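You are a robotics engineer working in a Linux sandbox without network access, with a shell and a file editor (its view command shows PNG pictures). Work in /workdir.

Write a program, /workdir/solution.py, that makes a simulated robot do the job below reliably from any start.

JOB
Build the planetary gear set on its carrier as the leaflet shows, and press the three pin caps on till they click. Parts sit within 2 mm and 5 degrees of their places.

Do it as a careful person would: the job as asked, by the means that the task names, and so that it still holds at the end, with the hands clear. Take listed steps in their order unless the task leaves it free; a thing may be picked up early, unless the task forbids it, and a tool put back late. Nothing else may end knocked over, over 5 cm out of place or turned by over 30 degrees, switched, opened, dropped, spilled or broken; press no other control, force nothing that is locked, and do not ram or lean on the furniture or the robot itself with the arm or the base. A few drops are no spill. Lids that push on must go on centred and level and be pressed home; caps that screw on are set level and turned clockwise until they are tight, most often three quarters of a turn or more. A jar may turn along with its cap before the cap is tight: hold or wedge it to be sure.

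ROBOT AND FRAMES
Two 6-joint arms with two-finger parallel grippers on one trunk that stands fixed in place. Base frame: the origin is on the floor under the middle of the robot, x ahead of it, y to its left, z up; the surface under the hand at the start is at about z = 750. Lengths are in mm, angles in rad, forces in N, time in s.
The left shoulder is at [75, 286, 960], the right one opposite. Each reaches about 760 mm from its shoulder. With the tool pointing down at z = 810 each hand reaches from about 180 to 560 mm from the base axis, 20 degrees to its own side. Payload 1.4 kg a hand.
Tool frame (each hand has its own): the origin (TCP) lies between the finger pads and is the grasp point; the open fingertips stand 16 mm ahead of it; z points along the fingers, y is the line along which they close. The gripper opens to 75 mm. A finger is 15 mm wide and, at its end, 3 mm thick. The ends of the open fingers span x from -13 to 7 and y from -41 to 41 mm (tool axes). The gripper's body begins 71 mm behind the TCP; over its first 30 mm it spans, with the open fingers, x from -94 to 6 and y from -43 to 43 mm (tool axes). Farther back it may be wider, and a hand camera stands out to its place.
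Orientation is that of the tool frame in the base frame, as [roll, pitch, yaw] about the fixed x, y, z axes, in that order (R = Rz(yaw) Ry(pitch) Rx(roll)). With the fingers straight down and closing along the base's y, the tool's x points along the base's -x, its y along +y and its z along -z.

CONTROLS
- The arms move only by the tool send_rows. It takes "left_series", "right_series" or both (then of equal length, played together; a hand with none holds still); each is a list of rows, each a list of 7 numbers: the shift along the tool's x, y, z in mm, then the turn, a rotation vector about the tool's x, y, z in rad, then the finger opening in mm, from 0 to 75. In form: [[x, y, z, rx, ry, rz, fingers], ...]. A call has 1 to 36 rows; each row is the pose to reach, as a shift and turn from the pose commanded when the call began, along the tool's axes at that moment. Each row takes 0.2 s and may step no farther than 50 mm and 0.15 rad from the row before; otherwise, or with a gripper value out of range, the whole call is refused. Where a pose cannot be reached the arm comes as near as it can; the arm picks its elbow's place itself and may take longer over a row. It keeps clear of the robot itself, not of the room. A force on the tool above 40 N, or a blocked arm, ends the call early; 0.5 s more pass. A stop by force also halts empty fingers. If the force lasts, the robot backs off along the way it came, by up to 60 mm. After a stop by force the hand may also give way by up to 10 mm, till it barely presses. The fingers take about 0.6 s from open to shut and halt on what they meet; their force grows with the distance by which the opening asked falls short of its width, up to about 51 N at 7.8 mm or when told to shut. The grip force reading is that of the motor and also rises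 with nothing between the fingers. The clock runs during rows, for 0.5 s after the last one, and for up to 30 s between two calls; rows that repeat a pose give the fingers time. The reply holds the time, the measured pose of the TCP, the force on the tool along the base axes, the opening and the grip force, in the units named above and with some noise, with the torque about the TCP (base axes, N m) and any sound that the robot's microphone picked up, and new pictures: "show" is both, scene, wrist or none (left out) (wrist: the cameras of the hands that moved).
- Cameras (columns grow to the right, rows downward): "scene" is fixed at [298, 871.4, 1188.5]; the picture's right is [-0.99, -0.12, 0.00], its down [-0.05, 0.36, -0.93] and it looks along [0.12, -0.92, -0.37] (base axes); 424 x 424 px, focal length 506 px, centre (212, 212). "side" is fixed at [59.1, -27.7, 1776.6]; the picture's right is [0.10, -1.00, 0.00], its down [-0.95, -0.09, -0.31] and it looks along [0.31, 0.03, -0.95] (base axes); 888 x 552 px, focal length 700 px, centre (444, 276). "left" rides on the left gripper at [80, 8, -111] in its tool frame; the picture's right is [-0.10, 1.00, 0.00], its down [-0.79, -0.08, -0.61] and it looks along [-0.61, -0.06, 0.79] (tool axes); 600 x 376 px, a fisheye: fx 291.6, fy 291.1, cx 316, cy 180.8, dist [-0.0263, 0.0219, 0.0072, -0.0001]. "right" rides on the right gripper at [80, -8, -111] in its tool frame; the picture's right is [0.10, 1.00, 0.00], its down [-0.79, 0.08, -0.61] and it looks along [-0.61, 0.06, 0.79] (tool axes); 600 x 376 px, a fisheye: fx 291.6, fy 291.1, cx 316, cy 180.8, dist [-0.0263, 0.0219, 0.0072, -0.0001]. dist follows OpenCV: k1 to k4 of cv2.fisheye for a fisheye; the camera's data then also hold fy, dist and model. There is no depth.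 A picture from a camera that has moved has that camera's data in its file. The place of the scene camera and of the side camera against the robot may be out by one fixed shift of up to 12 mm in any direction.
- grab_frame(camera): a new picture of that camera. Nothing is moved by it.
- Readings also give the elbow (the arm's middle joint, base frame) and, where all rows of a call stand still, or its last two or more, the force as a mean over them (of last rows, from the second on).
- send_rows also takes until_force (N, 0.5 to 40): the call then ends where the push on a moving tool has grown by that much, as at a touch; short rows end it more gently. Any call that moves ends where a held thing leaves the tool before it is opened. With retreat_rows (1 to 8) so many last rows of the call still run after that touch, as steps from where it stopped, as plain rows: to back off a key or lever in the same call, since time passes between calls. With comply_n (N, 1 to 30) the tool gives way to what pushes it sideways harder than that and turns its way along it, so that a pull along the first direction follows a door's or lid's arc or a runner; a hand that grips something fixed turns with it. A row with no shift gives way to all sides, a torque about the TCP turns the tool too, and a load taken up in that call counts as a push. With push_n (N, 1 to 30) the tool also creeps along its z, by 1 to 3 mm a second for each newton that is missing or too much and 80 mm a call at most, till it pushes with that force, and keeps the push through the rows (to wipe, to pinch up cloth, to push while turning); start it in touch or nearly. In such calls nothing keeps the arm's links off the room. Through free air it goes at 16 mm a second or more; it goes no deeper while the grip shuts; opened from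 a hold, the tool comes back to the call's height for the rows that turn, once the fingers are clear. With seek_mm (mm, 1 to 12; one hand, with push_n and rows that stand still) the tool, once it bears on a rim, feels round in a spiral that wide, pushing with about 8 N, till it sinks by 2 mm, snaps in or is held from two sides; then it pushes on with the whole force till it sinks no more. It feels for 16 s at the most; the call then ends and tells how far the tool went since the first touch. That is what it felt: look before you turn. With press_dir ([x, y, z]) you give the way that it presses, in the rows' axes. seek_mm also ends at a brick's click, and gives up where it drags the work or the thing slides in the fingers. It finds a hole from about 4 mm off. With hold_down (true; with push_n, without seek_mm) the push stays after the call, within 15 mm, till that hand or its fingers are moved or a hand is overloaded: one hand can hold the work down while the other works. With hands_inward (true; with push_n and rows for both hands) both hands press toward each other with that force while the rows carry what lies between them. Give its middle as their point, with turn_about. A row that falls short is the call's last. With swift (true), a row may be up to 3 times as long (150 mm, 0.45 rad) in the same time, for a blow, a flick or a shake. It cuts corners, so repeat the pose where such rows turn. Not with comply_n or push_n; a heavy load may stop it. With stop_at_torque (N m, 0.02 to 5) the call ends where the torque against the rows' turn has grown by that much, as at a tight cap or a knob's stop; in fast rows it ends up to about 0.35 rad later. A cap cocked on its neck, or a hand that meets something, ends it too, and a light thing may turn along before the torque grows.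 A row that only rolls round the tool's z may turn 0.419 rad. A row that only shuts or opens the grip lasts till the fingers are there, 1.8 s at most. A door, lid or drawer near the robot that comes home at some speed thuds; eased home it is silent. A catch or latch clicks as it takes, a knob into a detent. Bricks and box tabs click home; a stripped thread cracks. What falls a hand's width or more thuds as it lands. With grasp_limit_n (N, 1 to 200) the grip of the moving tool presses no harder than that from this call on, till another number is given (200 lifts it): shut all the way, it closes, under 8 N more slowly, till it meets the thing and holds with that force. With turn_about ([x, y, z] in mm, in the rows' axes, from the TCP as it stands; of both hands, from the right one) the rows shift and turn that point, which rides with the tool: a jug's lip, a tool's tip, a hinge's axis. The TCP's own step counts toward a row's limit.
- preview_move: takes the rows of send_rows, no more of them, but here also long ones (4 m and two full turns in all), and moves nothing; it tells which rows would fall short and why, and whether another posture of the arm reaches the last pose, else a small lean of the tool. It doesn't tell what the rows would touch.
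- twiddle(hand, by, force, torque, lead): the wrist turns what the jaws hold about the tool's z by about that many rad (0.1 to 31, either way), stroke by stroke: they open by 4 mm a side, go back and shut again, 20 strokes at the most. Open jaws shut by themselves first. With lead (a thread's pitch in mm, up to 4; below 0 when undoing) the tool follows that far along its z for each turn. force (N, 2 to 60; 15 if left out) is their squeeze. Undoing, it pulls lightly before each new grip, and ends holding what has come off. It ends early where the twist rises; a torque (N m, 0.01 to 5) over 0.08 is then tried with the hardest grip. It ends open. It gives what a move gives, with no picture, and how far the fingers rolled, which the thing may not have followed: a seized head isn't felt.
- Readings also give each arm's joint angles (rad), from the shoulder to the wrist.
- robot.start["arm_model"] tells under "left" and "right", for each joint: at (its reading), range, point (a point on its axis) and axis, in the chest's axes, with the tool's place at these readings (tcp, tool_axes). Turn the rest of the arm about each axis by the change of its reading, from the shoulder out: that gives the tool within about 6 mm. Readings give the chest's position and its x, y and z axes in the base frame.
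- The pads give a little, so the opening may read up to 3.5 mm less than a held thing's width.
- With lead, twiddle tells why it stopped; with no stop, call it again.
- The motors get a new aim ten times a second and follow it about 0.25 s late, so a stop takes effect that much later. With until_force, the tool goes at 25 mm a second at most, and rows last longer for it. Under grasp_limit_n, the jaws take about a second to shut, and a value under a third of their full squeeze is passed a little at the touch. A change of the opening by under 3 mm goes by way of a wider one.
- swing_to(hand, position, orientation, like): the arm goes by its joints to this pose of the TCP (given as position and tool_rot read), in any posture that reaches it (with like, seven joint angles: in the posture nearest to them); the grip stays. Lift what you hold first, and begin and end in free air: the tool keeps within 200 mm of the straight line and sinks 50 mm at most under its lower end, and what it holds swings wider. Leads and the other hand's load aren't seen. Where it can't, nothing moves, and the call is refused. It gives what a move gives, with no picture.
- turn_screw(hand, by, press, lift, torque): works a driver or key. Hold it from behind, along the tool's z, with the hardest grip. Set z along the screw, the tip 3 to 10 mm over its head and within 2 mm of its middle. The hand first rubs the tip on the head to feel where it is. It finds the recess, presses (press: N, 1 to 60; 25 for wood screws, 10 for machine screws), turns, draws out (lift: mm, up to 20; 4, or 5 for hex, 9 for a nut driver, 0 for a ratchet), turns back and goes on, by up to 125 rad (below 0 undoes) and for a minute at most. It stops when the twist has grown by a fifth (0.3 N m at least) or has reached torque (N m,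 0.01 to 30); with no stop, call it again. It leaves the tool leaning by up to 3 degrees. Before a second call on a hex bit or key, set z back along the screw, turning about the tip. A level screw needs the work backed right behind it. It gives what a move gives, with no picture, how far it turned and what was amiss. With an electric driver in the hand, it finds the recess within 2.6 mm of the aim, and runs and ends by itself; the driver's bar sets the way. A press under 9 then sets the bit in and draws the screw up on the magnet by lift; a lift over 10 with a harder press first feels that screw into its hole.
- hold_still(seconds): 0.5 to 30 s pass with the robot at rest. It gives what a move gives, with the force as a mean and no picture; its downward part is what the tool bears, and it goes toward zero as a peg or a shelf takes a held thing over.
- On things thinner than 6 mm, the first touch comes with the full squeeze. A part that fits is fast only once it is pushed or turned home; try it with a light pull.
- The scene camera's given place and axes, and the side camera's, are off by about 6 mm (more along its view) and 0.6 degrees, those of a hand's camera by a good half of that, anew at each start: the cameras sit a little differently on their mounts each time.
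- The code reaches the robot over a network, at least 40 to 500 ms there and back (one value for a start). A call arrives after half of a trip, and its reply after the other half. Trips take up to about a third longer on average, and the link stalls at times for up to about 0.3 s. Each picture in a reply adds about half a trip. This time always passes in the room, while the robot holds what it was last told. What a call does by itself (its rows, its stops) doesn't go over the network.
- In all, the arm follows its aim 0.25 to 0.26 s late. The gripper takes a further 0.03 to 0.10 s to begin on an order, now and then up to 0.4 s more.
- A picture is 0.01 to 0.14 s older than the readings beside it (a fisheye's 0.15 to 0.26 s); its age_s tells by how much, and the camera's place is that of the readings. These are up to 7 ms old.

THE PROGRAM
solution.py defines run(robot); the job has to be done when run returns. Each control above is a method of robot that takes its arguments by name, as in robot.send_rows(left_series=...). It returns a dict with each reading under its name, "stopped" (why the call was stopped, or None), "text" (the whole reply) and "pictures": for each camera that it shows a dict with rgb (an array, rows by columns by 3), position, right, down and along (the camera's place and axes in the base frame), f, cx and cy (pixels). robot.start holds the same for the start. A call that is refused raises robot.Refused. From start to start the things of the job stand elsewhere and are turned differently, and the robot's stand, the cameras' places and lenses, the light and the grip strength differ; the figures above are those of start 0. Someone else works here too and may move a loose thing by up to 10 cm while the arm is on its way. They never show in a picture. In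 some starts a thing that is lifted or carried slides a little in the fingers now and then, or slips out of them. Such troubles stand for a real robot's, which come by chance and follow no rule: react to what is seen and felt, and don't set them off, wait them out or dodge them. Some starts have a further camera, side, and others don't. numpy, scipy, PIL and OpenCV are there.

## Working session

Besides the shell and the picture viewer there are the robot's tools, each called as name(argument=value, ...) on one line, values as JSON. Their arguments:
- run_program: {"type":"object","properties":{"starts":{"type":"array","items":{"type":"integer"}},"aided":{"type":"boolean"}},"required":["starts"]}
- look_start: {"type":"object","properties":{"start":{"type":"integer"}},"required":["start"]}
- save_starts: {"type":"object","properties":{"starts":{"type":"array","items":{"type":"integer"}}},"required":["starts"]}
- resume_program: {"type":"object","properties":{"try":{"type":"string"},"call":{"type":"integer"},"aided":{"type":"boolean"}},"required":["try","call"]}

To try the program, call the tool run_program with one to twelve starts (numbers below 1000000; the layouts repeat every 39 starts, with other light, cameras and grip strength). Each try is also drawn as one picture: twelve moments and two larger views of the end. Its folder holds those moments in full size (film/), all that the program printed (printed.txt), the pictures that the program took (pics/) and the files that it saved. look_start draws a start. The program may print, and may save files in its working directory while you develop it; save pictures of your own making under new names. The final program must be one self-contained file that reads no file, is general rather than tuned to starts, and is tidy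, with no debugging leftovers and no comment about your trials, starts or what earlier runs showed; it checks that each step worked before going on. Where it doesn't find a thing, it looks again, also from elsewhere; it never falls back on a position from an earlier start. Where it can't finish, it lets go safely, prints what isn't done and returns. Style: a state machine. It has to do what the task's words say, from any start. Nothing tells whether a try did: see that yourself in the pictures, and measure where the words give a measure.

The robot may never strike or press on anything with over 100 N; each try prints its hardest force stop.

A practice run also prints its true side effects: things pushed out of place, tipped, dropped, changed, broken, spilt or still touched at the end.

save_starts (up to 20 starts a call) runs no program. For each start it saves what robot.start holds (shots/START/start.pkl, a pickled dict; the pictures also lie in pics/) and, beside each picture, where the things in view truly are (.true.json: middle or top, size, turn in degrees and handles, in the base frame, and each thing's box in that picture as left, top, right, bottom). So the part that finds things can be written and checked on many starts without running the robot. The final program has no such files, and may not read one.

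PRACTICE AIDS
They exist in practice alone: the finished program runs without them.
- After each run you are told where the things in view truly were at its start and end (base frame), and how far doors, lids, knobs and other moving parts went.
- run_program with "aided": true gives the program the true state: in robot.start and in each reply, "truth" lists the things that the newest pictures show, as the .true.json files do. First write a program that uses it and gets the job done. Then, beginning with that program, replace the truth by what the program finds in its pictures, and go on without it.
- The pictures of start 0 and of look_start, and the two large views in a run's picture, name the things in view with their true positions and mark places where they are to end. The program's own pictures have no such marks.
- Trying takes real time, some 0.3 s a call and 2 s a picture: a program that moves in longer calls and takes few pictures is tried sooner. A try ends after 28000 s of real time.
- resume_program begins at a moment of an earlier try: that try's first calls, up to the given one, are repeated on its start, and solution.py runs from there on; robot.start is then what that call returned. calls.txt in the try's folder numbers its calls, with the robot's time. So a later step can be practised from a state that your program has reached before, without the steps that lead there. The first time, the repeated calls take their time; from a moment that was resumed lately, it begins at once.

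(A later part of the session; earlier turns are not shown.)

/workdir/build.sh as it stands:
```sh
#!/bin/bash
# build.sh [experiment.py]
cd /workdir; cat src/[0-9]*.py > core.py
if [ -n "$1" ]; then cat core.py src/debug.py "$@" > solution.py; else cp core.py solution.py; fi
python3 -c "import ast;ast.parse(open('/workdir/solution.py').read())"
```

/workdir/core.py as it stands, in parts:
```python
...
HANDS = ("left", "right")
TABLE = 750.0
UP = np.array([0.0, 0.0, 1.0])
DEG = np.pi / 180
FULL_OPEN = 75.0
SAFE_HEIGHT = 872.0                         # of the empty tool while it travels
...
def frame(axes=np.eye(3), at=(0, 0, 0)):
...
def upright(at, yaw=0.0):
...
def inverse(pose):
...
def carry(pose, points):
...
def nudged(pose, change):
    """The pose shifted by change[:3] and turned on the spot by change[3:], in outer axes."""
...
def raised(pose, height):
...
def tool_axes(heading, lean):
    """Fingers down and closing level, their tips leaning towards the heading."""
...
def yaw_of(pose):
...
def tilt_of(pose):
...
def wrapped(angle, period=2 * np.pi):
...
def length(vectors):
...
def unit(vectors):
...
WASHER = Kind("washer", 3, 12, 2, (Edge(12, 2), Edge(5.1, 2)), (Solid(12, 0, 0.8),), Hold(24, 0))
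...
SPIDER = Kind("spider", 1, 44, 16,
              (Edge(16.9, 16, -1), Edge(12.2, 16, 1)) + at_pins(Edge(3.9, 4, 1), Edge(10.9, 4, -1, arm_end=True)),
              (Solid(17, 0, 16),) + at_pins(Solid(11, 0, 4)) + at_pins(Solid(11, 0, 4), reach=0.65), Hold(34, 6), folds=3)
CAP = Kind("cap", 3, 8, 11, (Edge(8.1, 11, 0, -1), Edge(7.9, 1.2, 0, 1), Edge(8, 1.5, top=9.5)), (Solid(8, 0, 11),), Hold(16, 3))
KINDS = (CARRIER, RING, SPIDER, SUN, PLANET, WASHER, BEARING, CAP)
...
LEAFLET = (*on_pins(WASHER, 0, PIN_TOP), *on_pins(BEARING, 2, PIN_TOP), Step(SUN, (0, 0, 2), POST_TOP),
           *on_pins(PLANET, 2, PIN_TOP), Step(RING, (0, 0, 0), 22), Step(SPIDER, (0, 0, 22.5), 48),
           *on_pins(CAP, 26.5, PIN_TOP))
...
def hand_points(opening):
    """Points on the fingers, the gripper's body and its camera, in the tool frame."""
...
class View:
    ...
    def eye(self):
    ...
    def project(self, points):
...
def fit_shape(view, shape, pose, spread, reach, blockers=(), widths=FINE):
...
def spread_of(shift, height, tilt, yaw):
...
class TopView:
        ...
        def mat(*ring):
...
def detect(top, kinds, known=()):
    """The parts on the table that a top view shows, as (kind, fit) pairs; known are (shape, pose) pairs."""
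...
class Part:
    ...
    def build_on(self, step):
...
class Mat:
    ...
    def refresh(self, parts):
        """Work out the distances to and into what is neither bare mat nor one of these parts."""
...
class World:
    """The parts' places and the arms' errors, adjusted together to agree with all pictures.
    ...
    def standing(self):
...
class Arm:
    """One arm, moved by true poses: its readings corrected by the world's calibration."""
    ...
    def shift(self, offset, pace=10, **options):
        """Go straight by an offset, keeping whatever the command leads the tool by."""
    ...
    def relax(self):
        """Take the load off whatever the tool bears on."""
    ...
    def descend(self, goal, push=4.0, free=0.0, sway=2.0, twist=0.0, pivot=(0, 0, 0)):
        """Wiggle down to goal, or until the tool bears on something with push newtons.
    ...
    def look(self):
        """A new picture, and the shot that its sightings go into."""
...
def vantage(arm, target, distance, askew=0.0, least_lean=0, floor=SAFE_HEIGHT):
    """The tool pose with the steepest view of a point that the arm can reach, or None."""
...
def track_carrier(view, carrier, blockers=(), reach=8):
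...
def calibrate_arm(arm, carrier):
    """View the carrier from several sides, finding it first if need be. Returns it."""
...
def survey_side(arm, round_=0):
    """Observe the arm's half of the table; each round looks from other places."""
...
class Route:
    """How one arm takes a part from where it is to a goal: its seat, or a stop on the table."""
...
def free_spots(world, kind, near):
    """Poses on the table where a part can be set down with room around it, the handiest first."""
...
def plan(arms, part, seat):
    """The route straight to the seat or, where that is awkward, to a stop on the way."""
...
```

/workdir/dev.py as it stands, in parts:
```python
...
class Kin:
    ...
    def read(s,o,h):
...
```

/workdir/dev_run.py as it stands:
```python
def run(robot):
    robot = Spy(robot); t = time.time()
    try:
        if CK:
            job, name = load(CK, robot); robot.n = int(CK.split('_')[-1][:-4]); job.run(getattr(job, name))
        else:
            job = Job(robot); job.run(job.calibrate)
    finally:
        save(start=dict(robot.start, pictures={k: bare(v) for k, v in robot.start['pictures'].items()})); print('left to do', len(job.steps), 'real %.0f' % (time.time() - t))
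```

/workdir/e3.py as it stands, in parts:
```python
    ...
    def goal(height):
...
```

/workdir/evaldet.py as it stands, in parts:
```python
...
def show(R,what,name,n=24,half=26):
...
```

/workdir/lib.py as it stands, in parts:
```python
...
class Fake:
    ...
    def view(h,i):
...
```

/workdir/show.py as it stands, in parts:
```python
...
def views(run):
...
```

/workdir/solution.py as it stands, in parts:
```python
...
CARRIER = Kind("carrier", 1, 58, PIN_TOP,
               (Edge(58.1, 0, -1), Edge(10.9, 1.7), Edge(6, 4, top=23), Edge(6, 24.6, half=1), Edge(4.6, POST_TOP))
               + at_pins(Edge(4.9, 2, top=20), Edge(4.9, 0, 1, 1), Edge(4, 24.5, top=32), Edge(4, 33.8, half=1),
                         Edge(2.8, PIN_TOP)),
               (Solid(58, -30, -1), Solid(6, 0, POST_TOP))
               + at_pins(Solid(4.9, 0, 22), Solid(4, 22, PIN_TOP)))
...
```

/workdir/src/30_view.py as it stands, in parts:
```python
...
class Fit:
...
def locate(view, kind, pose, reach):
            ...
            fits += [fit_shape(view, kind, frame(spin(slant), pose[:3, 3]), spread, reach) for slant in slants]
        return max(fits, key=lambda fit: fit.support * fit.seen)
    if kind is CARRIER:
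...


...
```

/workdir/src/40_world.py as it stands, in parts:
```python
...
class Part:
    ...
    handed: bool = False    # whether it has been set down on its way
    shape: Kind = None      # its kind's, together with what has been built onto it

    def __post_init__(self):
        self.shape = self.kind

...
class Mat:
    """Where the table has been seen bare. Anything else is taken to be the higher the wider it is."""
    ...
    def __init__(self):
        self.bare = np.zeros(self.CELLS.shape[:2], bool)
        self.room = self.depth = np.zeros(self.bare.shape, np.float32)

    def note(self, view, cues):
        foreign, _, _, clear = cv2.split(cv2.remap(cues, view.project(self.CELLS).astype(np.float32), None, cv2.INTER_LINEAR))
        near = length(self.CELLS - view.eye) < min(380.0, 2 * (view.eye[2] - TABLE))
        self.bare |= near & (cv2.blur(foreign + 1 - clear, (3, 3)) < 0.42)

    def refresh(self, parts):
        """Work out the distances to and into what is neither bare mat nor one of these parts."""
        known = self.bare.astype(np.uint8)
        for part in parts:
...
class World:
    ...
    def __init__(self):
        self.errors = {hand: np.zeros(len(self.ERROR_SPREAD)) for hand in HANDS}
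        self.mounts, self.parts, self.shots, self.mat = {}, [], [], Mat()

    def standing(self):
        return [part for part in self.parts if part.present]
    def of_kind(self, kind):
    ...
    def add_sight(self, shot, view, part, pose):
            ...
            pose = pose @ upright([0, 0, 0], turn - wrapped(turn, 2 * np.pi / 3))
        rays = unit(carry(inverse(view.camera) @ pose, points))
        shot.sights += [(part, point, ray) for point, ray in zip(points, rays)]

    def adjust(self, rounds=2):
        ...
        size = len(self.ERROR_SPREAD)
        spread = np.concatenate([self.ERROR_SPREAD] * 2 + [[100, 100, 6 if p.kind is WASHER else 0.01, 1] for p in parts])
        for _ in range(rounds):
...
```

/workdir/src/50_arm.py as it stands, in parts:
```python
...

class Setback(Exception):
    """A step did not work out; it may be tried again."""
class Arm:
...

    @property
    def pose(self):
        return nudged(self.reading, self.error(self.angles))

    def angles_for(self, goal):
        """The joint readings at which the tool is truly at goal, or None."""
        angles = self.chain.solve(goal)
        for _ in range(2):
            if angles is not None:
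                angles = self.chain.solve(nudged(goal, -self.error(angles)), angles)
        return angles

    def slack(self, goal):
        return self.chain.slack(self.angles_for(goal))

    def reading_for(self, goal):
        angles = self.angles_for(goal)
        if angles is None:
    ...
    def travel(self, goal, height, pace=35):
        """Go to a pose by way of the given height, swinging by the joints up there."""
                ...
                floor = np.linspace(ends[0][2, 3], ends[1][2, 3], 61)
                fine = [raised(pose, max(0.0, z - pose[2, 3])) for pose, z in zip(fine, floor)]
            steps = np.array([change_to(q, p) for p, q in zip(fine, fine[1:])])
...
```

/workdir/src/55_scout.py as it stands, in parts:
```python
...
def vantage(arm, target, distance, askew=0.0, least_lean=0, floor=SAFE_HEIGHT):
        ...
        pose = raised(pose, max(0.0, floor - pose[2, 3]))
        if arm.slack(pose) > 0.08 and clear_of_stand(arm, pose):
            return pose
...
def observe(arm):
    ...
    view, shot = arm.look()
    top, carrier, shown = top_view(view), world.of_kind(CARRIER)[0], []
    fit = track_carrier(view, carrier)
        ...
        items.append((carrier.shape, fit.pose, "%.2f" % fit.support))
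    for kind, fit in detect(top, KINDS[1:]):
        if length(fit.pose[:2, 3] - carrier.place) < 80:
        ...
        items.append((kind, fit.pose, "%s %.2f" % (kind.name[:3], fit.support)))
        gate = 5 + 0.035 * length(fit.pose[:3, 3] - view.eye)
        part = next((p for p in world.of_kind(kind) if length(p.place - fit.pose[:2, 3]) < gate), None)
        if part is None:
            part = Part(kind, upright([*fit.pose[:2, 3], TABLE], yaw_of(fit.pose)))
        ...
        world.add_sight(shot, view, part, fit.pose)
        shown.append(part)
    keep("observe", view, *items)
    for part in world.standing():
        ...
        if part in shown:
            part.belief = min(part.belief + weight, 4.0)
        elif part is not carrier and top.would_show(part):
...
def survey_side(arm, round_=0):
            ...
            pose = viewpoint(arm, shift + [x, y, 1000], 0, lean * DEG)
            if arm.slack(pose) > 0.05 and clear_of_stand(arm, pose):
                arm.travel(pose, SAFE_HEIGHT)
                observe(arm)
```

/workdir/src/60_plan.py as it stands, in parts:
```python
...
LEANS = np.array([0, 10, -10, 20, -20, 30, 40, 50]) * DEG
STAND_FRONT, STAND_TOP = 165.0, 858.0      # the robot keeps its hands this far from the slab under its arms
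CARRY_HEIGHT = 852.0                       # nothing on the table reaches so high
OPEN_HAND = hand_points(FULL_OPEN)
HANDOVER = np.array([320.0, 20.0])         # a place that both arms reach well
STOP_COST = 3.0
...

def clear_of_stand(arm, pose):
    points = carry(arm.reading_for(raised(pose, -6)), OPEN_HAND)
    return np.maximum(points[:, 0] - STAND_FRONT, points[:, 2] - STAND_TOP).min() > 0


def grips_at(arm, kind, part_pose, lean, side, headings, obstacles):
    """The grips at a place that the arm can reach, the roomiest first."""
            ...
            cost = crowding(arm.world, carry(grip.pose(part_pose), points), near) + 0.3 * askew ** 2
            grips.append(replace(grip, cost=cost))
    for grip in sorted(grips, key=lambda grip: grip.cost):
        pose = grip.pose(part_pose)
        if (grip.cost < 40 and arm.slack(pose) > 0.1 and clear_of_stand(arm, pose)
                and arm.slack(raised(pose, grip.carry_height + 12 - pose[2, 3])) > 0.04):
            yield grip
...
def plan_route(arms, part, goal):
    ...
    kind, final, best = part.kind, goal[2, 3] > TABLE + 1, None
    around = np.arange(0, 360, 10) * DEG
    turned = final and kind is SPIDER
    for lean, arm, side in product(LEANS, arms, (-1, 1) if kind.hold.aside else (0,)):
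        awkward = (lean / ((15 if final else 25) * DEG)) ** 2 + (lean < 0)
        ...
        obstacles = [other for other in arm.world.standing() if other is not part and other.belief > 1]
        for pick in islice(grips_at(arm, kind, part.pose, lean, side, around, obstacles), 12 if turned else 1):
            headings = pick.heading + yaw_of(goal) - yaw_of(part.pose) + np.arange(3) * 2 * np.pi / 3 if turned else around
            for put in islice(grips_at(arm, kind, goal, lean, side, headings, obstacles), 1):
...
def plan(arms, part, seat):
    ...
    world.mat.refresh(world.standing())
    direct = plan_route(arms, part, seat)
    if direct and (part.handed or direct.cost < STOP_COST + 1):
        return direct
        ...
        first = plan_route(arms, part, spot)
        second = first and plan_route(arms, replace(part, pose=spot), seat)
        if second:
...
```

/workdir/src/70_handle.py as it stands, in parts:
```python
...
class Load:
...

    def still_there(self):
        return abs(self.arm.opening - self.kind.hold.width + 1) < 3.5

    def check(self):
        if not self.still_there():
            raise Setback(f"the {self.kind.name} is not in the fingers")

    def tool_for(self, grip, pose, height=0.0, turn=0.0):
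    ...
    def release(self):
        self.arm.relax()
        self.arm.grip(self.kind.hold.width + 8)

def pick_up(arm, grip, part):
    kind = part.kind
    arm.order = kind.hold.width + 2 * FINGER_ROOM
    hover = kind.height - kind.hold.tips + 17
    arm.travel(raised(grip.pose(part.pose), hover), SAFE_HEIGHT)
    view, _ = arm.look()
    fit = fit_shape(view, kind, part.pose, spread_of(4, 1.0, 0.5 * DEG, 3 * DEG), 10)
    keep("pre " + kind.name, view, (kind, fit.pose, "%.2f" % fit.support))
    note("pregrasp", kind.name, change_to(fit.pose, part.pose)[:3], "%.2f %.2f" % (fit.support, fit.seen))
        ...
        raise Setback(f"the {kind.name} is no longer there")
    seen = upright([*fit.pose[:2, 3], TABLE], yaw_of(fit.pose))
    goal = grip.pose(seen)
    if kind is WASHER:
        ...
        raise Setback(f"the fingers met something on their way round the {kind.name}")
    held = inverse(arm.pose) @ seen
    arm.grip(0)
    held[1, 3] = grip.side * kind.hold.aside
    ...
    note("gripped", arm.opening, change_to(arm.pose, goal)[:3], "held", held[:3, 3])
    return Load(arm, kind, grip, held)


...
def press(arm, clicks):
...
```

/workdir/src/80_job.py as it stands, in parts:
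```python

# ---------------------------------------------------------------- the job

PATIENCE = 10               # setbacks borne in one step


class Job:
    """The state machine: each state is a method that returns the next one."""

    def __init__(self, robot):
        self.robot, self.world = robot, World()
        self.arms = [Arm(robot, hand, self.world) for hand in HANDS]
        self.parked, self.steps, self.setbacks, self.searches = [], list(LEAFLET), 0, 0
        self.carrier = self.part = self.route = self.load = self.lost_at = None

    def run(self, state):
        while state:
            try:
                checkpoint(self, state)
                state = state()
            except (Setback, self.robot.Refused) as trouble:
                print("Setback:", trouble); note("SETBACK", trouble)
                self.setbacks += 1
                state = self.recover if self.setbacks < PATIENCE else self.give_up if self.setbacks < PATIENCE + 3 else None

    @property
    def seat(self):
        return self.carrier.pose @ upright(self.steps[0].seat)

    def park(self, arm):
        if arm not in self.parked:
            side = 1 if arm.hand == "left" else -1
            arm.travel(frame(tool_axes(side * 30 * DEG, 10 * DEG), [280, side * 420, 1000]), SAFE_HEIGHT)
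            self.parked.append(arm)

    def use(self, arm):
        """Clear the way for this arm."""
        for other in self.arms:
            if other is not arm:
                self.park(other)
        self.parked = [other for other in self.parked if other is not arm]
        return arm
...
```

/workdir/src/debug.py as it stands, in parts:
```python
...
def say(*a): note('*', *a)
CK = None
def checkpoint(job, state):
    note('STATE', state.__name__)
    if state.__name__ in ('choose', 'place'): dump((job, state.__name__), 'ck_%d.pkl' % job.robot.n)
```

View /workdir/v/a.png

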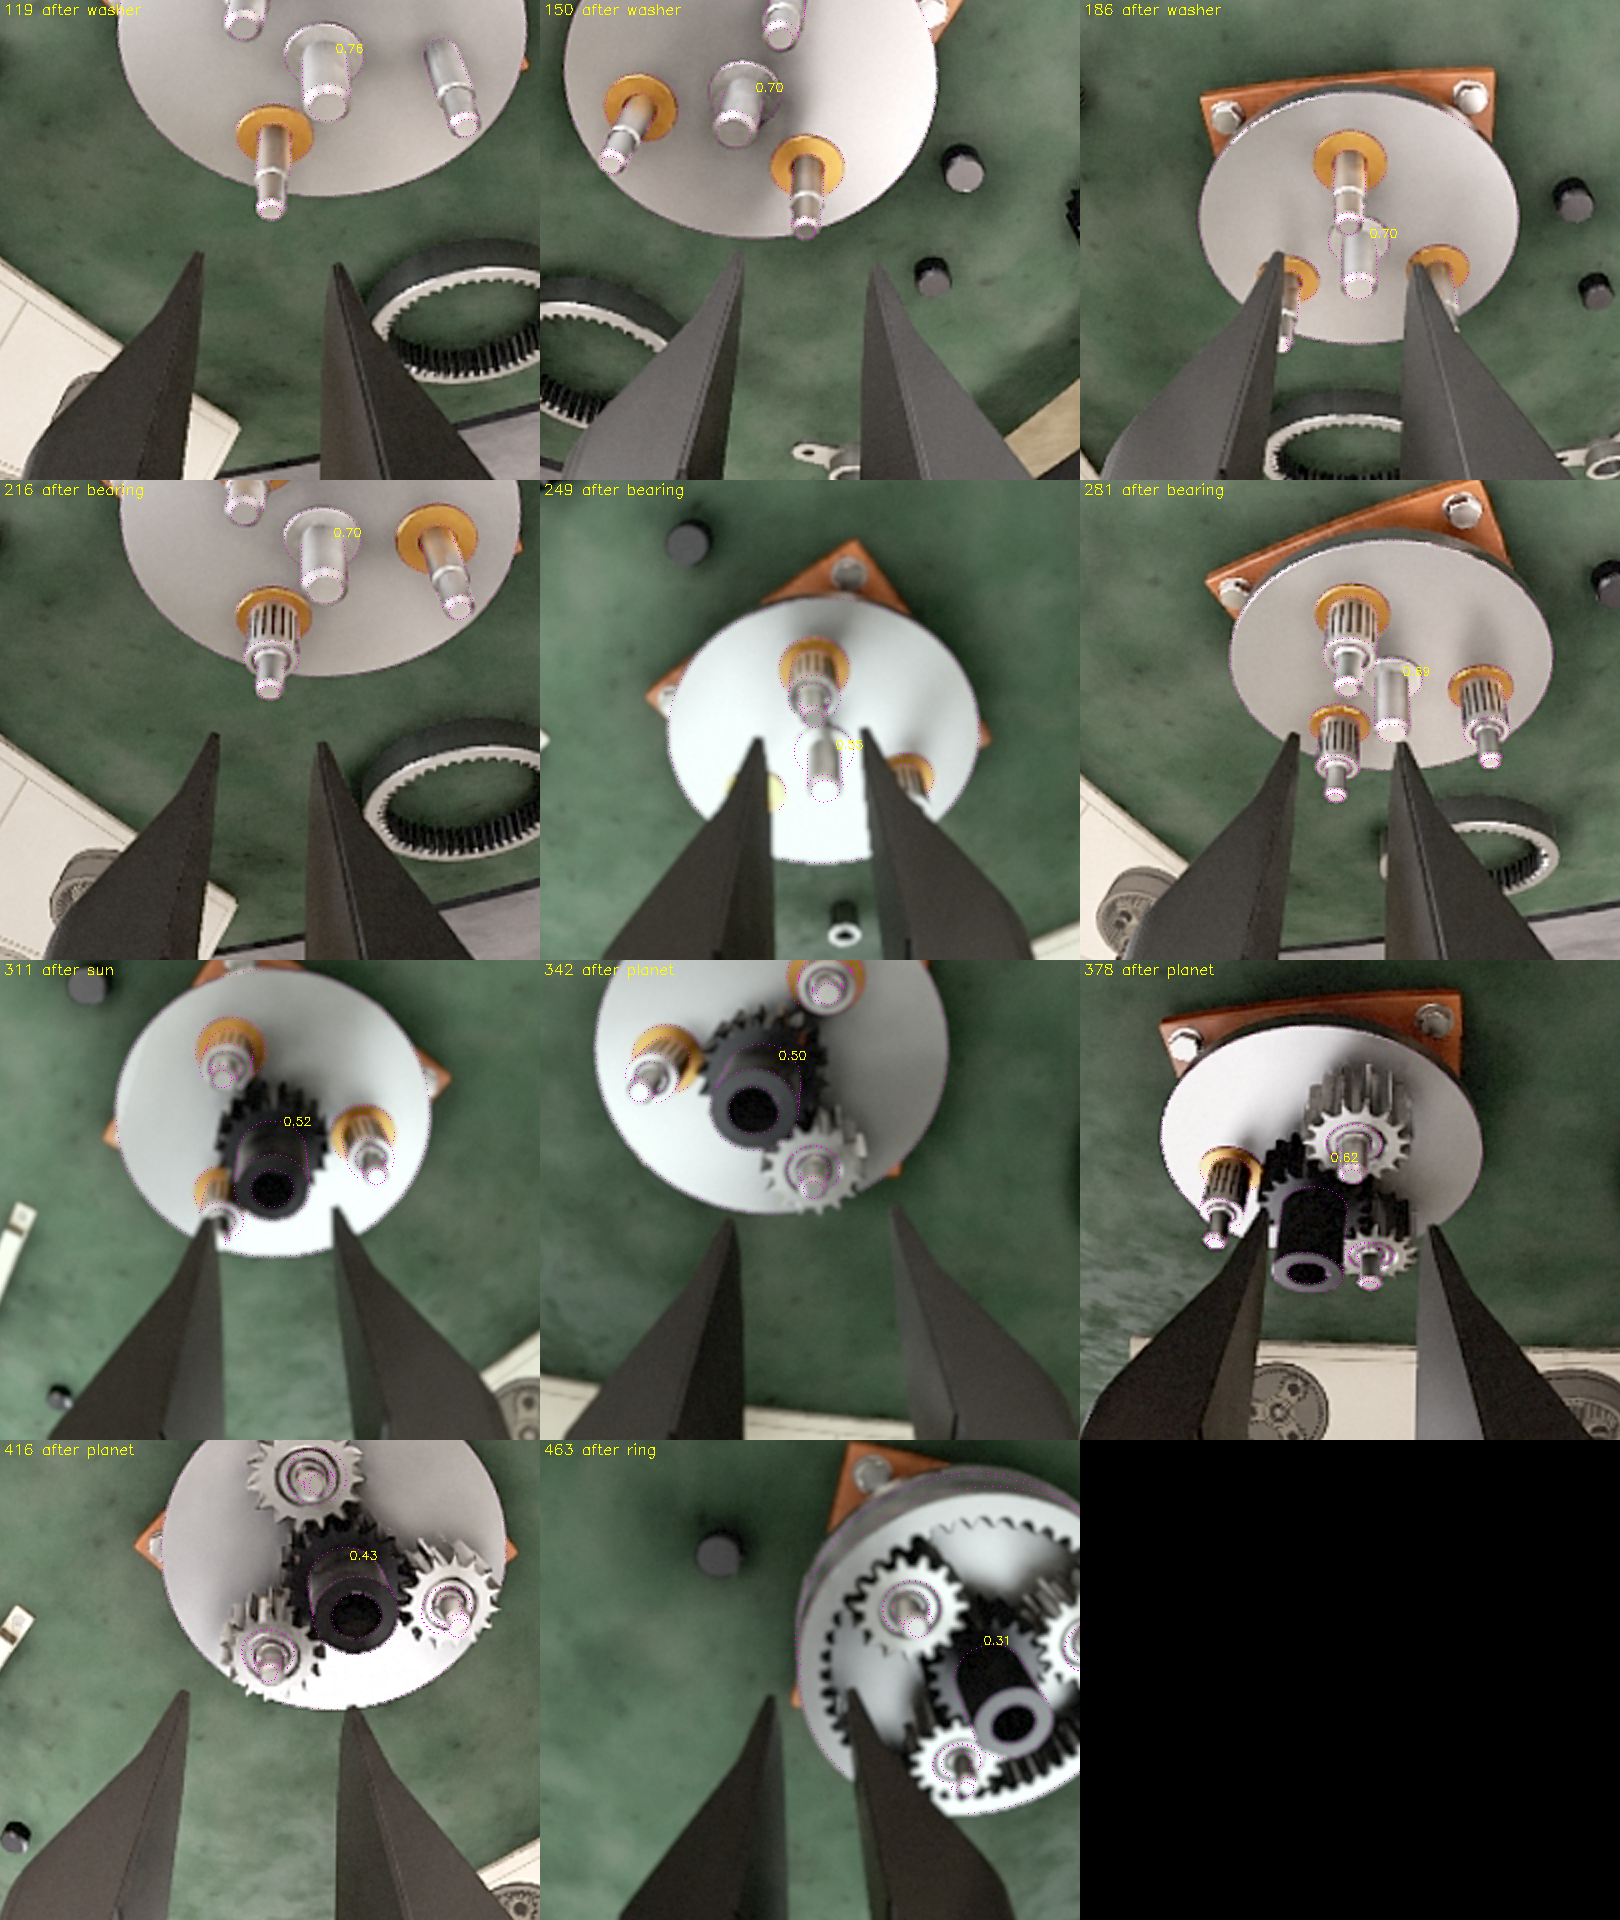

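```bash
cd /workdir; cp -r src /tmp/src_old; python3 - <<'E'
def sub(f,a,b,n=1):
    s=open(f).read()
    assert s.count(a)>=1,(f,a)
    open(f,'w').write(s.replace(a,b) if n==0 else s.replace(a,b,n))
W='src/40_world.py'
sub(W,'''    shape: Kind = None      # its kind's, together with what has been built onto it
''','''    shape: Kind = None      # its kind's, together with what has been built onto it
    normals: list = field(default_factory=list)     # pairs of axes that look alike from where it was seen
''')
sub(W,'''    @property
    def place(self):
        return self.pose[:2, 3]
''','''    @property
    def place(self):
        return self.pose[:2, 3]

    @property
    def slant(self):
        """The turn out of the level that agrees best with the last sightings."""
        pairs = np.array(self.normals[-4:] or [(UP, UP)])
        options = pairs.reshape(-1, 3)
        axis = options[np.argmin(length(options[:, None, None] - pairs).min(2).sum(1) + 0.15 * length(options - UP))]
        return unit(np.cross(UP, axis)) * np.arccos(min(1.0, axis[2]))

    @property
    def perched(self):
        """Whether it lies on or against something."""
        return self.pose[2, 3] > TABLE + 4 or (length(self.slant) > 15 * DEG and self.pose[2, 3] > TABLE + 1.5)
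''')
sub(W,'''        self.bare = np.zeros(self.CELLS.shape[:2], bool)
        self.room = self.depth = np.zeros(self.bare.shape, np.float32)

    def note(self, view, cues):
        foreign, _, _, clear = cv2.split(cv2.remap(cues, view.project(self.CELLS).astype(np.float32), None, cv2.INTER_LINEAR))
        near = length(self.CELLS - view.eye) < min(380.0, 2 * (view.eye[2] - TABLE))
        self.bare |= near & (cv2.blur(foreign + 1 - clear, (3, 3)) < 0.42)
''','''        self.bare = self.weight = self.room = self.depth = np.zeros(self.CELLS.shape[:2], np.float32)

    def note(self, view, cues):
        """Average a view in; near and new ones count the most."""
        foreign, _, _, clear = cv2.split(cv2.remap(cues, view.project(self.CELLS).astype(np.float32), None, cv2.INTER_LINEAR))
        distance = length(self.CELLS - view.eye)
        weight = (clear > 0.99) * (distance < min(380.0, 2 * (view.eye[2] - TABLE))) * (250 / distance) ** 4
        share = weight / (self.weight + weight + 1e-9)
        self.bare = np.float32(self.bare + share * ((foreign < 0.42) - self.bare))
        self.weight = np.minimum(self.weight + weight, 3.0)

    def vacate(self, part):
        self.bare = np.maximum(self.bare, length(self.CELLS[..., :2] - part.place) < part.kind.radius + 3)
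''')
sub(W,"known = self.bare.astype(np.uint8)","known = np.uint8(self.bare > 0.3)")
sub(W,'''        self.mounts, self.parts, self.shots, self.mat = {}, [], [], Mat()
''','''        self.mounts, self.parts, self.shots, self.mat = {}, [], [], Mat()
        self.failures = []      # places and headings at which the hand has failed in this step
''')
sub(W,'''        rays = unit(carry(inverse(view.camera) @ pose, points))
''','''        if part.kind is WASHER:
            sight, axis = unit(view.eye - pose[:3, 3]), pose[:3, 2]
            part.normals.append((axis, 2 * (axis @ sight) * sight - axis))
        rays = unit(carry(inverse(view.camera) @ pose, points))
''')
sub(W,"6 if p.kind is WASHER else 0.01","4 if p.kind is WASHER else 0.01")

S='src/55_scout.py'
sub(S,"for kind, fit in detect(top, KINDS[1:]):","for kind, fit in detect(top, KINDS[1:], [(carrier.shape, carrier.pose)]):")
sub(S,'''        gate = 5 + 0.035 * length(fit.pose[:3, 3] - view.eye)
        part = next((p for p in world.of_kind(kind) if length(p.place - fit.pose[:2, 3]) < gate), None)
''','''        sight = fit.pose[:3, 3] - view.eye
        part = next((p for p in world.of_kind(kind) if p not in shown and
                     length(np.cross(unit(sight), p.pose[:3, 3] - view.eye)) < 5 + 0.035 * length(sight)), None)
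''')
sub(S,'''                arm.travel(pose, SAFE_HEIGHT)
                observe(arm)''','''                arm.travel(pose, SAFE_HEIGHT)
                observe(arm)''')

P='src/60_plan.py'
sub(P,'''STAND_FRONT, STAND_TOP = 165.0, 858.0      # the robot keeps its hands this far from the slab under its arms
''','')
sub(P,'''OPEN_HAND = hand_points(FULL_OPEN)
''','')
sub(P,'''def clear_of_stand(arm, pose):
    points = carry(arm.reading_for(raised(pose, -6)), OPEN_HAND)
    return np.maximum(points[:, 0] - STAND_FRONT, points[:, 2] - STAND_TOP).min() > 0


''','')
sub(P,"arm.slack(pose) > 0.1 and clear_of_stand(arm, pose)\n                and","arm.reaches(pose, 0.1)\n                and")
sub(P,'''            grips.append(replace(grip, cost=cost))
''','''            cost += 6 * sum(length(place - part_pose[:2, 3]) < 12 and abs(wrapped(heading - failed)) < 25 * DEG
                            for place, failed in arm.world.failures)
            grips.append(replace(grip, cost=cost))
''')
sub(P,'''    around = np.arange(0, 360, 10) * DEG
    turned = final and kind is SPIDER
''','''    turned, slant = final and kind is SPIDER, part.slant
    uphill = np.arctan2(slant[0], -slant[1]) + np.array([0, 180, 10, 190, -10, 170]) * DEG
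    approaches = uphill if part.perched and length(slant) > 15 * DEG else AROUND
''')
sub(P,"grips_at(arm, kind, part.pose, lean, side, around, obstacles)","grips_at(arm, kind, part.pose, lean, side, approaches, obstacles)")
sub(P,"if turned else around","if turned else AROUND")
sub(P,"CARRY_HEIGHT = 852.0 ","AROUND = np.arange(0, 360, 10) * DEG\nCARRY_HEIGHT = 852.0 ")
sub(P,"direct = plan_route(arms, part, seat)\n","direct = None if part.kind is WASHER and part.perched else plan_route(arms, part, seat)\n")
sub(P,"replace(part, pose=spot)","replace(part, pose=spot, normals=[])")
sub(S,"arm.slack(pose) > 0.08 and clear_of_stand(arm, pose)","arm.reaches(pose, 0.08)")
sub(S,"arm.slack(pose) > 0.05 and clear_of_stand(arm, pose)","arm.reaches(pose, 0.05)")

A='src/50_arm.py'
sub(A,'''class Setback(Exception):''','''STAND_FRONT, STAND_TOP = 165.0, 864.0      # the robot keeps its hands this far from the slab under its arms
OPEN_HAND = hand_points(FULL_OPEN)


def under_stand(reading):
    """By how much a tool pose would have to rise for the hand to keep clear of the robot's stand."""
    points = carry(reading, OPEN_HAND)
    return np.max(STAND_TOP - points[points[:, 0] < STAND_FRONT, 2], initial=0.0)


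class Setback(Exception):''')
sub(A,'''    def reading_for(self, goal):''','''    def reaches(self, goal, slack):
        return self.slack(goal) > slack and not under_stand(self.reading_for(goal))

    def reading_for(self, goal):''')
sub(A,"fine = [raised(pose, max(0.0, z - pose[2, 3])) for pose, z in zip(fine, floor)]","fine = [raised(pose, max(under_stand(pose), z - pose[2, 3])) for pose, z in zip(fine, floor)]")

H='src/70_handle.py'
sub(H,'''    fit = fit_shape(view, kind, part.pose, spread_of(4, 1.0, 0.5 * DEG, 3 * DEG), 10)
''','''    lying = nudged(part.pose, np.r_[0, 0, 0, part.slant * part.perched])
    fit = fit_shape(view, kind, lying, spread_of(4, 1.0, (5 if kind is WASHER else 0.5) * DEG, 3 * DEG), 10)
''')
sub(H,'''    seen = upright([*fit.pose[:2, 3], TABLE], yaw_of(fit.pose))
''','''    seen = upright([*fit.pose[:2, 3], part.pose[2, 3]], yaw_of(fit.pose))
''')
sub(H,"    held = inverse(arm.pose) @ seen\n","    held = inverse(arm.pose) @ nudged(seen, np.r_[0, 0, 0, part.slant * part.perched])\n")
sub(H,'''    kind = part.kind
    arm.order = kind''','''    kind = part.kind
    if not part.perched:
        part.pose = upright([*part.place, TABLE], yaw_of(part.pose))
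    arm.order = kind''')
E
cat /tmp/evaldet.txt; free -m | head -2
```

```text
               total        used        free      shared  buff/cache   available
Mem:            3984         814        2840          13         550        3170
```

```bash
cd /workdir; python3 - <<'E'
def sub(f,a,b,n=1):
    s=open(f).read()
    assert s.count(a)>=1,(f,a)
    open(f,'w').write(s.replace(a,b) if n==0 else s.replace(a,b,n))
H='src/70_handle.py'
sub(H,'''    def still_there(self):
        return abs(self.arm.opening - self.kind.hold.width + 1) < 3.5

    def check(self):
        if not self.still_there():
            raise Setback(f"the {self.kind.name} is not in the fingers")
''','''    def still_there(self):
        return self.arm.opening > 4

    def check(self):
        if not self.still_there():
            raise Setback(f"the {self.kind.name} has slipped out")
''')
sub(H,"self.arm.grip(self.kind.hold.width + 8)","self.arm.grip(max(self.kind.hold.width, self.arm.opening) + 8)")
sub(H,'''    return Load(arm, kind, grip, held)
''','''    load = Load(arm, kind, grip, held)
    if abs(arm.opening - kind.hold.width + 1) > 3.5:
        load.release()
        raise Setback(f"the fingers did not close on the {kind.name}")
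    return load
''')
open(H,'a').write('''

def height_over_seat(view, carrier, step):
    """How high over its seat a view shows the step's part, or None if it is not there."""
    kind = step.kind
    base = track_carrier(view, carrier, [(carrier.pose @ upright(step.seat), kind.solids)]).pose
    seat, spread = base @ upright(step.seat), spread_of(0.3, 1.5, 0.5 * DEG, 1 * DEG)
    fits = [fit_shape(view, kind, raised(seat, height), spread, 2, [(base, carrier.shape.solids)])
            for height in np.arange(0, step.entry - step.seat[2] + 3, 3.0)]
    best = max(fits, key=lambda fit: fit.support)
    note("seated?", kind.name, " ".join("%.1f:%.2f" % (f.pose[2, 3] - seat[2, 3], f.support) for f in fits))
    keep("after " + kind.name, view, (carrier.shape, base), (kind, best.pose, "%.2f" % best.support))
    return 0.0
''')
open('src/80_job.py','w').write('''

# ---------------------------------------------------------------- the job

PATIENCE = 10               # setbacks borne in one step
SEARCHES = 3                # surveys of the whole table for one missing part


class Job:
    """The state machine: each state is a method that returns the next one."""

    def __init__(self, robot):
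        self.robot, self.world = robot, World()
        self.arms = [Arm(robot, hand, self.world) for hand in HANDS]
        self.parked, self.steps, self.doubts, self.setbacks, self.searches = [], list(LEAFLET), [], 0, 0
        self.carrier = self.part = self.route = self.load = self.lost_at = None

    def run(self):
        state = resumed(self) or self.calibrate
        while state:
            try:
                checkpoint(self, state)
                state = state()
            except (Setback, self.robot.Refused, np.linalg.LinAlgError) as trouble:
                print("Setback:", trouble); note("SETBACK", trouble)
                self.setbacks += 1
                state = self.recover if self.setbacks < PATIENCE + 3 else self.give_up if self.setbacks < PATIENCE + 6 else None

    @property
    def seat(self):
        return self.carrier.pose @ upright(self.steps[0].seat)

    def park(self, arm):
        if arm not in self.parked:
            side = 1 if arm.hand == "left" else -1
            arm.travel(frame(tool_axes(side * 30 * DEG, 10 * DEG), [280, side * 420, 1000]), SAFE_HEIGHT)
            self.parked.append(arm)

    def use(self, arm):
        """Clear the way for this arm."""
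        for other in self.arms:
            if other is not arm:
                self.park(other)
        self.parked = [other for other in self.parked if other is not arm]
        return arm

    def look_at(self, arm, target, distance, askew=0.0):
        """Observe a point from above, if the arm can. Returns the parts that it saw."""
        pose = vantage(arm, target, distance, askew)
        if pose is None:
            return []
        self.use(arm).travel(pose, SAFE_HEIGHT)
        if arm.order < FULL_OPEN:
            arm.grip(FULL_OPEN)
        return observe(arm)

    def all_found(self, kind):
        return sum(part.belief > 1 for part in self.world.of_kind(kind)) >= sum(step.kind is kind for step in self.steps)

    # ------------------------------------------------------------ states

    def calibrate(self):
        for arm in self.arms:
            self.carrier = calibrate_arm(self.use(arm), self.carrier)
        return self.survey

    def survey(self):
        for arm in reversed(self.arms):
            survey_side(self.use(arm), self.searches)
        for p in sorted(self.world.standing(), key=lambda p: p.kind.name): note("map", p.kind.name, p.pose[:3, 3], "%.1f" % p.belief, p.slant / DEG)
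        return self.choose

    def choose(self):
        """Settle on the part for the next step."""
        if not self.steps:
            return self.finish
        if self.setbacks >= PATIENCE:
            return self.give_up
        if self.lost_at is not None:
            return self.search
        for self.part in self.world.of_kind(self.steps[0].kind):
            self.route = plan(self.arms, self.part, self.seat)
            if self.route:
                return self.inspect
        self.searches += 1
        say("SURVEY for", self.steps[0].kind.name)
        return self.survey if self.searches <= SEARCHES else self.give_up

    def search(self):
        """Look round the place where a part was lost."""
        target, self.lost_at = np.array([*self.lost_at, TABLE]), None
        say("SEARCH", self.steps[0].kind.name, target)
        arm = min(self.arms, key=lambda arm: length(target - arm.chain.base) - 80 * (arm not in self.parked))
        for distance, askew in ((300, 0), (260, 45), (260, -45)):
            if not self.all_found(self.steps[0].kind):
                self.look_at(arm, target, distance, askew * DEG)
        return self.choose

    def inspect(self):
        """Make sure from close by that the part is what and where the map says; a washer's slant takes two views."""
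        part, arm, sightings = self.part, self.route.arm, 0
        for askew in (0, 40, -40):
            sightings += part in self.look_at(arm, part.pose[:3, 3], 215, askew * DEG)
            if sightings == 1 + (part.kind is WASHER) or not part.present:
                break
        note("inspected", part.kind.name, part.pose[:3, 3], "%.1f" % part.belief, part.slant / DEG, sightings)
        self.route = sightings and plan(self.arms, part, self.seat)
        if self.route:
            return self.pick
        say("not confirmed", part.kind.name, part.place, "%.1f" % part.belief, sightings)
        part.present, self.lost_at = False, part.place
        return self.choose

    def pick(self):
        r = self.route
        say("STEP", 15 - len(self.steps), self.part.kind.name, self.part.pose[:3, 3], r.arm.hand, "lean %.0f pick %.0f put %.0f" % (r.pick.lean / DEG, r.pick.heading / DEG, r.put.heading / DEG), "cost %.1f" % r.cost, "" if r.final else "via %s" % r.goal[:2, 3])
        arm, part = self.use(self.route.arm), self.part
        self.world.failures.append((part.place, self.route.pick.heading))
        self.load = pick_up(arm, self.route.pick, part)
        part.present = False
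        self.world.mat.vacate(part)
        arm.relax()
        arm.shift(22 * UP, 6)
        self.load.measure()
        return self.place if self.route.final else self.set_aside

    def set_aside(self):
        pose = set_down(self.load, self.route.put, self.route.goal)
        self.world.parts.append(Part(self.load.kind, pose, belief=5, handed=True))
        self.load = None
        return self.choose

    def place(self):
        load, arm, step = self.load, self.load.arm, self.steps[0]
        self.world.failures.append((self.seat[:2, 3], self.route.put.heading))
        clicks = arm.clicks
        insert(load, self.route.put, self.carrier, step)
        clicked = step.kind is CAP and press(arm, clicks)
        load.release()
        self.load = None
        arm.shift((step.entry - step.seat[2] + 20) * UP, 8)
        return self.press_home if step.kind is CAP and not clicked else self.check

    def press_home(self):
        if not any(press_with_fingertips(self.route.arm, self.route.put, self.seat) for _ in range(2)):
            self.doubts.append("a cap was not heard to click")
        self.route.arm.relax()
        self.route.arm.shift(25 * UP, 8)
        return self.check

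    def check(self):
        """See that the part has stayed on its seat."""
        step, arm = self.steps[0], self.route.arm
        arm.grip(FULL_OPEN)
        height = height_over_seat(arm.look()[0], self.carrier, step)
        self.carrier.build_on(self.steps.pop(0))
        self.world.failures.clear()
        self.setbacks = self.searches = 0
        return self.choose

    def recover(self):
        """Get a hand that still holds its part rid of it, and begin the step anew."""
        load = self.load
        if load and load.still_there():
            load.arm.relax()
            self.world.mat.refresh(self.world.standing())
            for spot in islice(free_spots(self.world, load.kind, self.part.place), 12):
                for grip in grips_at(load.arm, load.kind, spot, load.grip.lean, load.grip.side, AROUND, self.world.standing()):
                    self.route = Route(load.arm, load.grip, grip, spot, 0)
                    return self.set_aside
            raise Setback(f"there is no place for the {load.kind.name}")
        if load:
            self.lost_at, self.load = load.arm.pose[:2, 3], None
        return self.choose if self.carrier else self.calibrate

    def give_up(self):
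        if self.load:
            load, self.load = self.load, None
            load.arm.descend(raised(load.arm.pose, TABLE - load.arm.pose[2, 3]), free=np.inf)
            load.release()
        return self.finish

    def finish(self):
        for arm in self.arms:
            self.park(arm)


def run(robot):
    job = Job(robot)
    job.run()
    for amiss in [f"a {step.kind.name} is not in its place" for step in job.steps] + job.doubts:
        print("Not done:", amiss)
''')
open('dev_run.py','w').write('''CK = None
def checkpoint(job, state):
    note('STATE', state.__name__)
    if state.__name__ in ('choose', 'place'): dump((job, state.__name__), 'ck_%d.pkl' % job.robot.n)
def resumed(job): return getattr(job, job.resume) if hasattr(job, 'resume') else None
def run(robot):
    robot = Spy(robot); t = time.time()
    try:
        if CK:
            job, job.resume = load(CK, robot); robot.n = int(CK.split('_')[-1][:-4])
        else:
            job = Job(robot)
        job.run()
    finally:
        save(start=dict(robot.start, pictures={k: bare(v) for k, v in robot.start['pictures'].items()}), world=job.world); print('left to do', len(job.steps), job.doubts, 'real %.0f' % (time.time() - t))
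''')
E
cat /tmp/evaldet.txt; ps aux | grep evaldet | head -3
```

```text
ring {'hit': 16, 'miss': 1} failing tests [1 0 0 0] only support 0 hit support [0.81 0.9 ]
spider {'hit': 23, 'false': 1} failing tests 0.0 only support 0 hit support [0.64 0.8 ]
sun {'hit': 38} failing tests 0.0 only support 0 hit support [0.5  0.65]
planet {'hit': 216, 'false': 9, 'miss': 10} failing tests [3 3 0 2] only support 7 hit support [0.52 0.78]
washer {'hit': 312, 'false': 136, 'miss': 15} failing tests [6 3 1] only support 6 hit support [0.62 0.85]
bearing {'hit': 226, 'miss': 2, 'false': 5} failing tests [1 1 0 1] only support 1 hit support [0.52 0.69]
cap {'hit': 233, 'miss': 25, 'false': 55} failing tests [4 4 1 0 0 0] only support 20 hit support [0.53 0.74]
agent     4466  0.0  0.0   4320  2648 ?        S    20:15   0:00 grep evaldet
```

```bash
cd /workdir; timeout 200 python3 - <<'E'
from evaldet import *
R=pickle.load(open('/tmp/R.pkl','rb'))
F=[r for r in R if r[0]=='false' and r[1]=='washer']
print(np.percentile([r[6] for r in F],[10,50,90,100]), np.percentile([tilt_of(r[4])/DEG for r in F],[10,50,90]))
show(R,'false',['washer'],n=32)
E
```

```text
[0.6  0.88 1.   1.  ] [35.13 54.97 64.74]
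```

View /workdir/v/a.png

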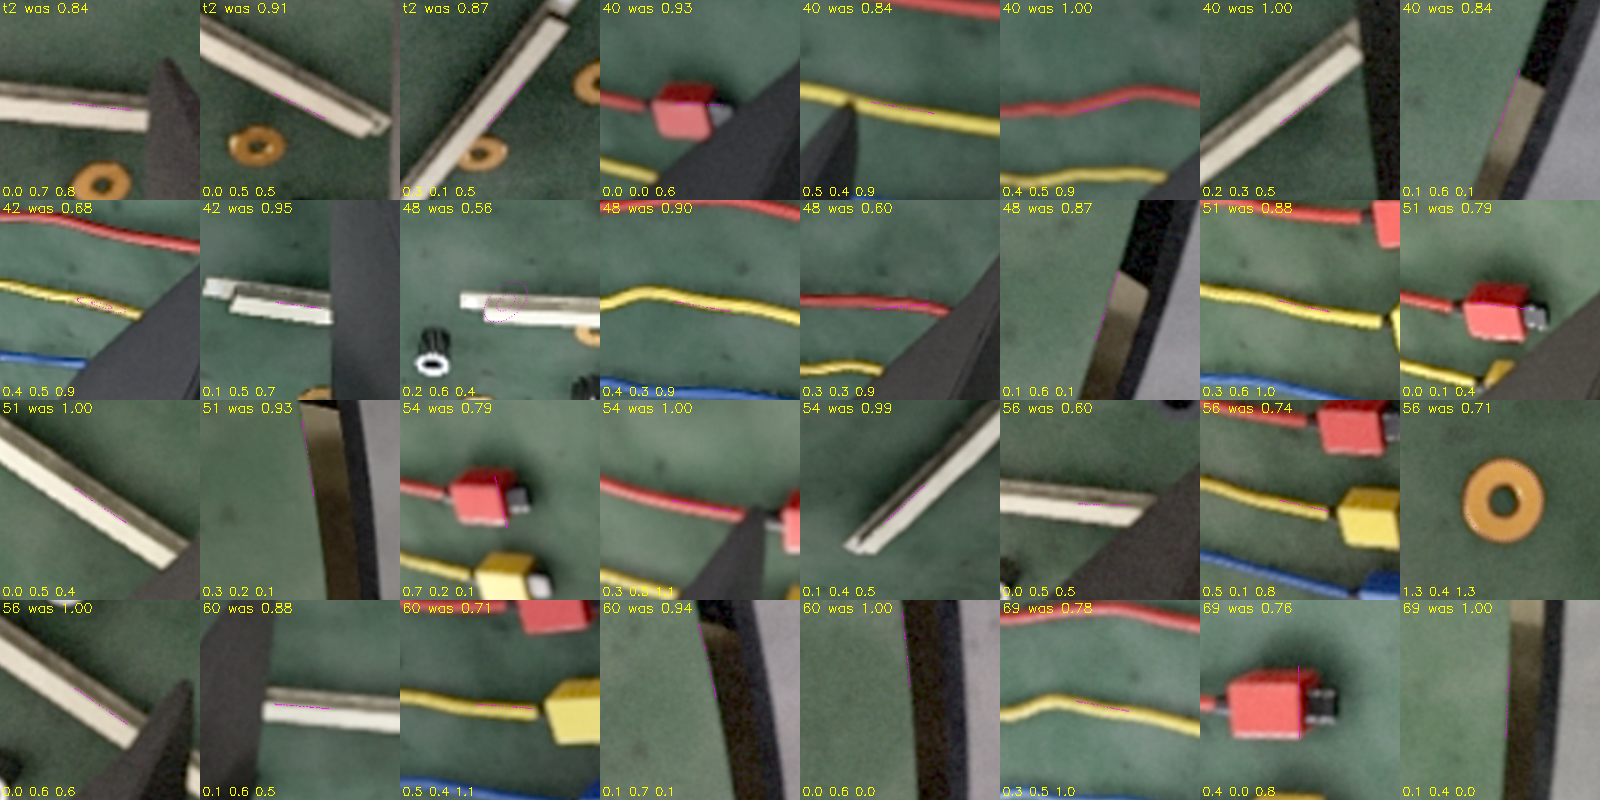

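```bash
cd /workdir; python3 - <<'E'
def sub(f,a,b,n=1):
    s=open(f).read()
    assert s.count(a)>=1,(f,a)
    open(f,'w').write(s.replace(a,b) if n==0 else s.replace(a,b,n))
sub('src/30_view.py',"return max(fits, key=lambda fit: fit.support * fit.seen)","facing = [fit for fit in fits if fit.pose[:3, 2] @ unit(view.eye - pose[:3, 3]) > 0.45]\n        return max(facing, key=lambda fit: fit.support * fit.seen, default=Fit(pose, 0.0, 0.0))")
E
timeout 200 python3 - <<'E'
from evaldet import *
R=pickle.load(open('/tmp/R.pkl','rb'))
F=[r for r in R if r[0]=='false' and r[1]=='cap']
print(np.percentile([r[6] for r in F],[10,50,90,100]))
show(R,'false',['cap','planet','bearing'],n=32)
E
./build.sh dev_run.py
```

```text
[0.47 0.5  0.67 0.82]
```

View /workdir/v/a.png

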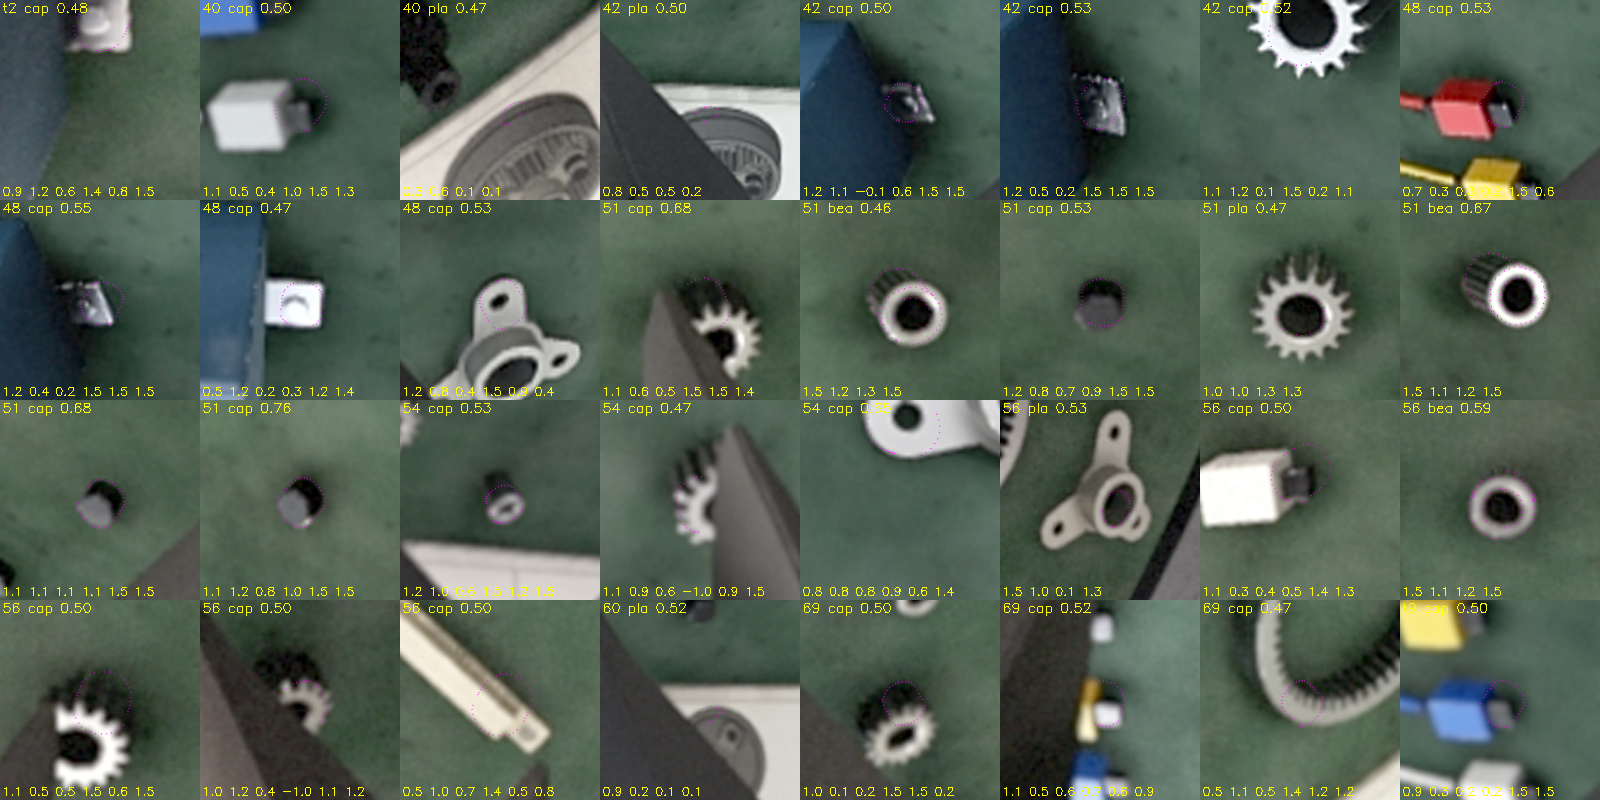

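```bash
cd /workdir; python3 - <<'E'
def sub(f,a,b,n=1):
    s=open(f).read()
    assert s.count(a)>=1,(f,a)
    open(f,'w').write(s.replace(a,b) if n==0 else s.replace(a,b,n))
S='src/55_scout.py'
sub(S,"world.of_kind(CARRIER)[0], []","world.of_kind(CARRIER)[0], {}")
sub(S,"        shown.append(part)\n","        shown[part] = min(1.0, (fit.support - 0.42) / 0.22)\n")
sub(S,"part.belief + weight, 4.0","part.belief + weight * shown[part], 4.0")
J='src/80_job.py'
sub(J,"""            if sightings == 1 + (part.kind is WASHER) or not part.present:
                break
""","""            sure = sightings > (part.kind is WASHER) and part.belief > 1.5
            if sure or not part.present:
                break
""")
sub(J,"self.route = sightings and plan","self.route = sure and plan")
E
./build.sh dev_run.py; python3 -m pyflakes solution.py 2>/dev/null | head
```

```text
(no output)
```

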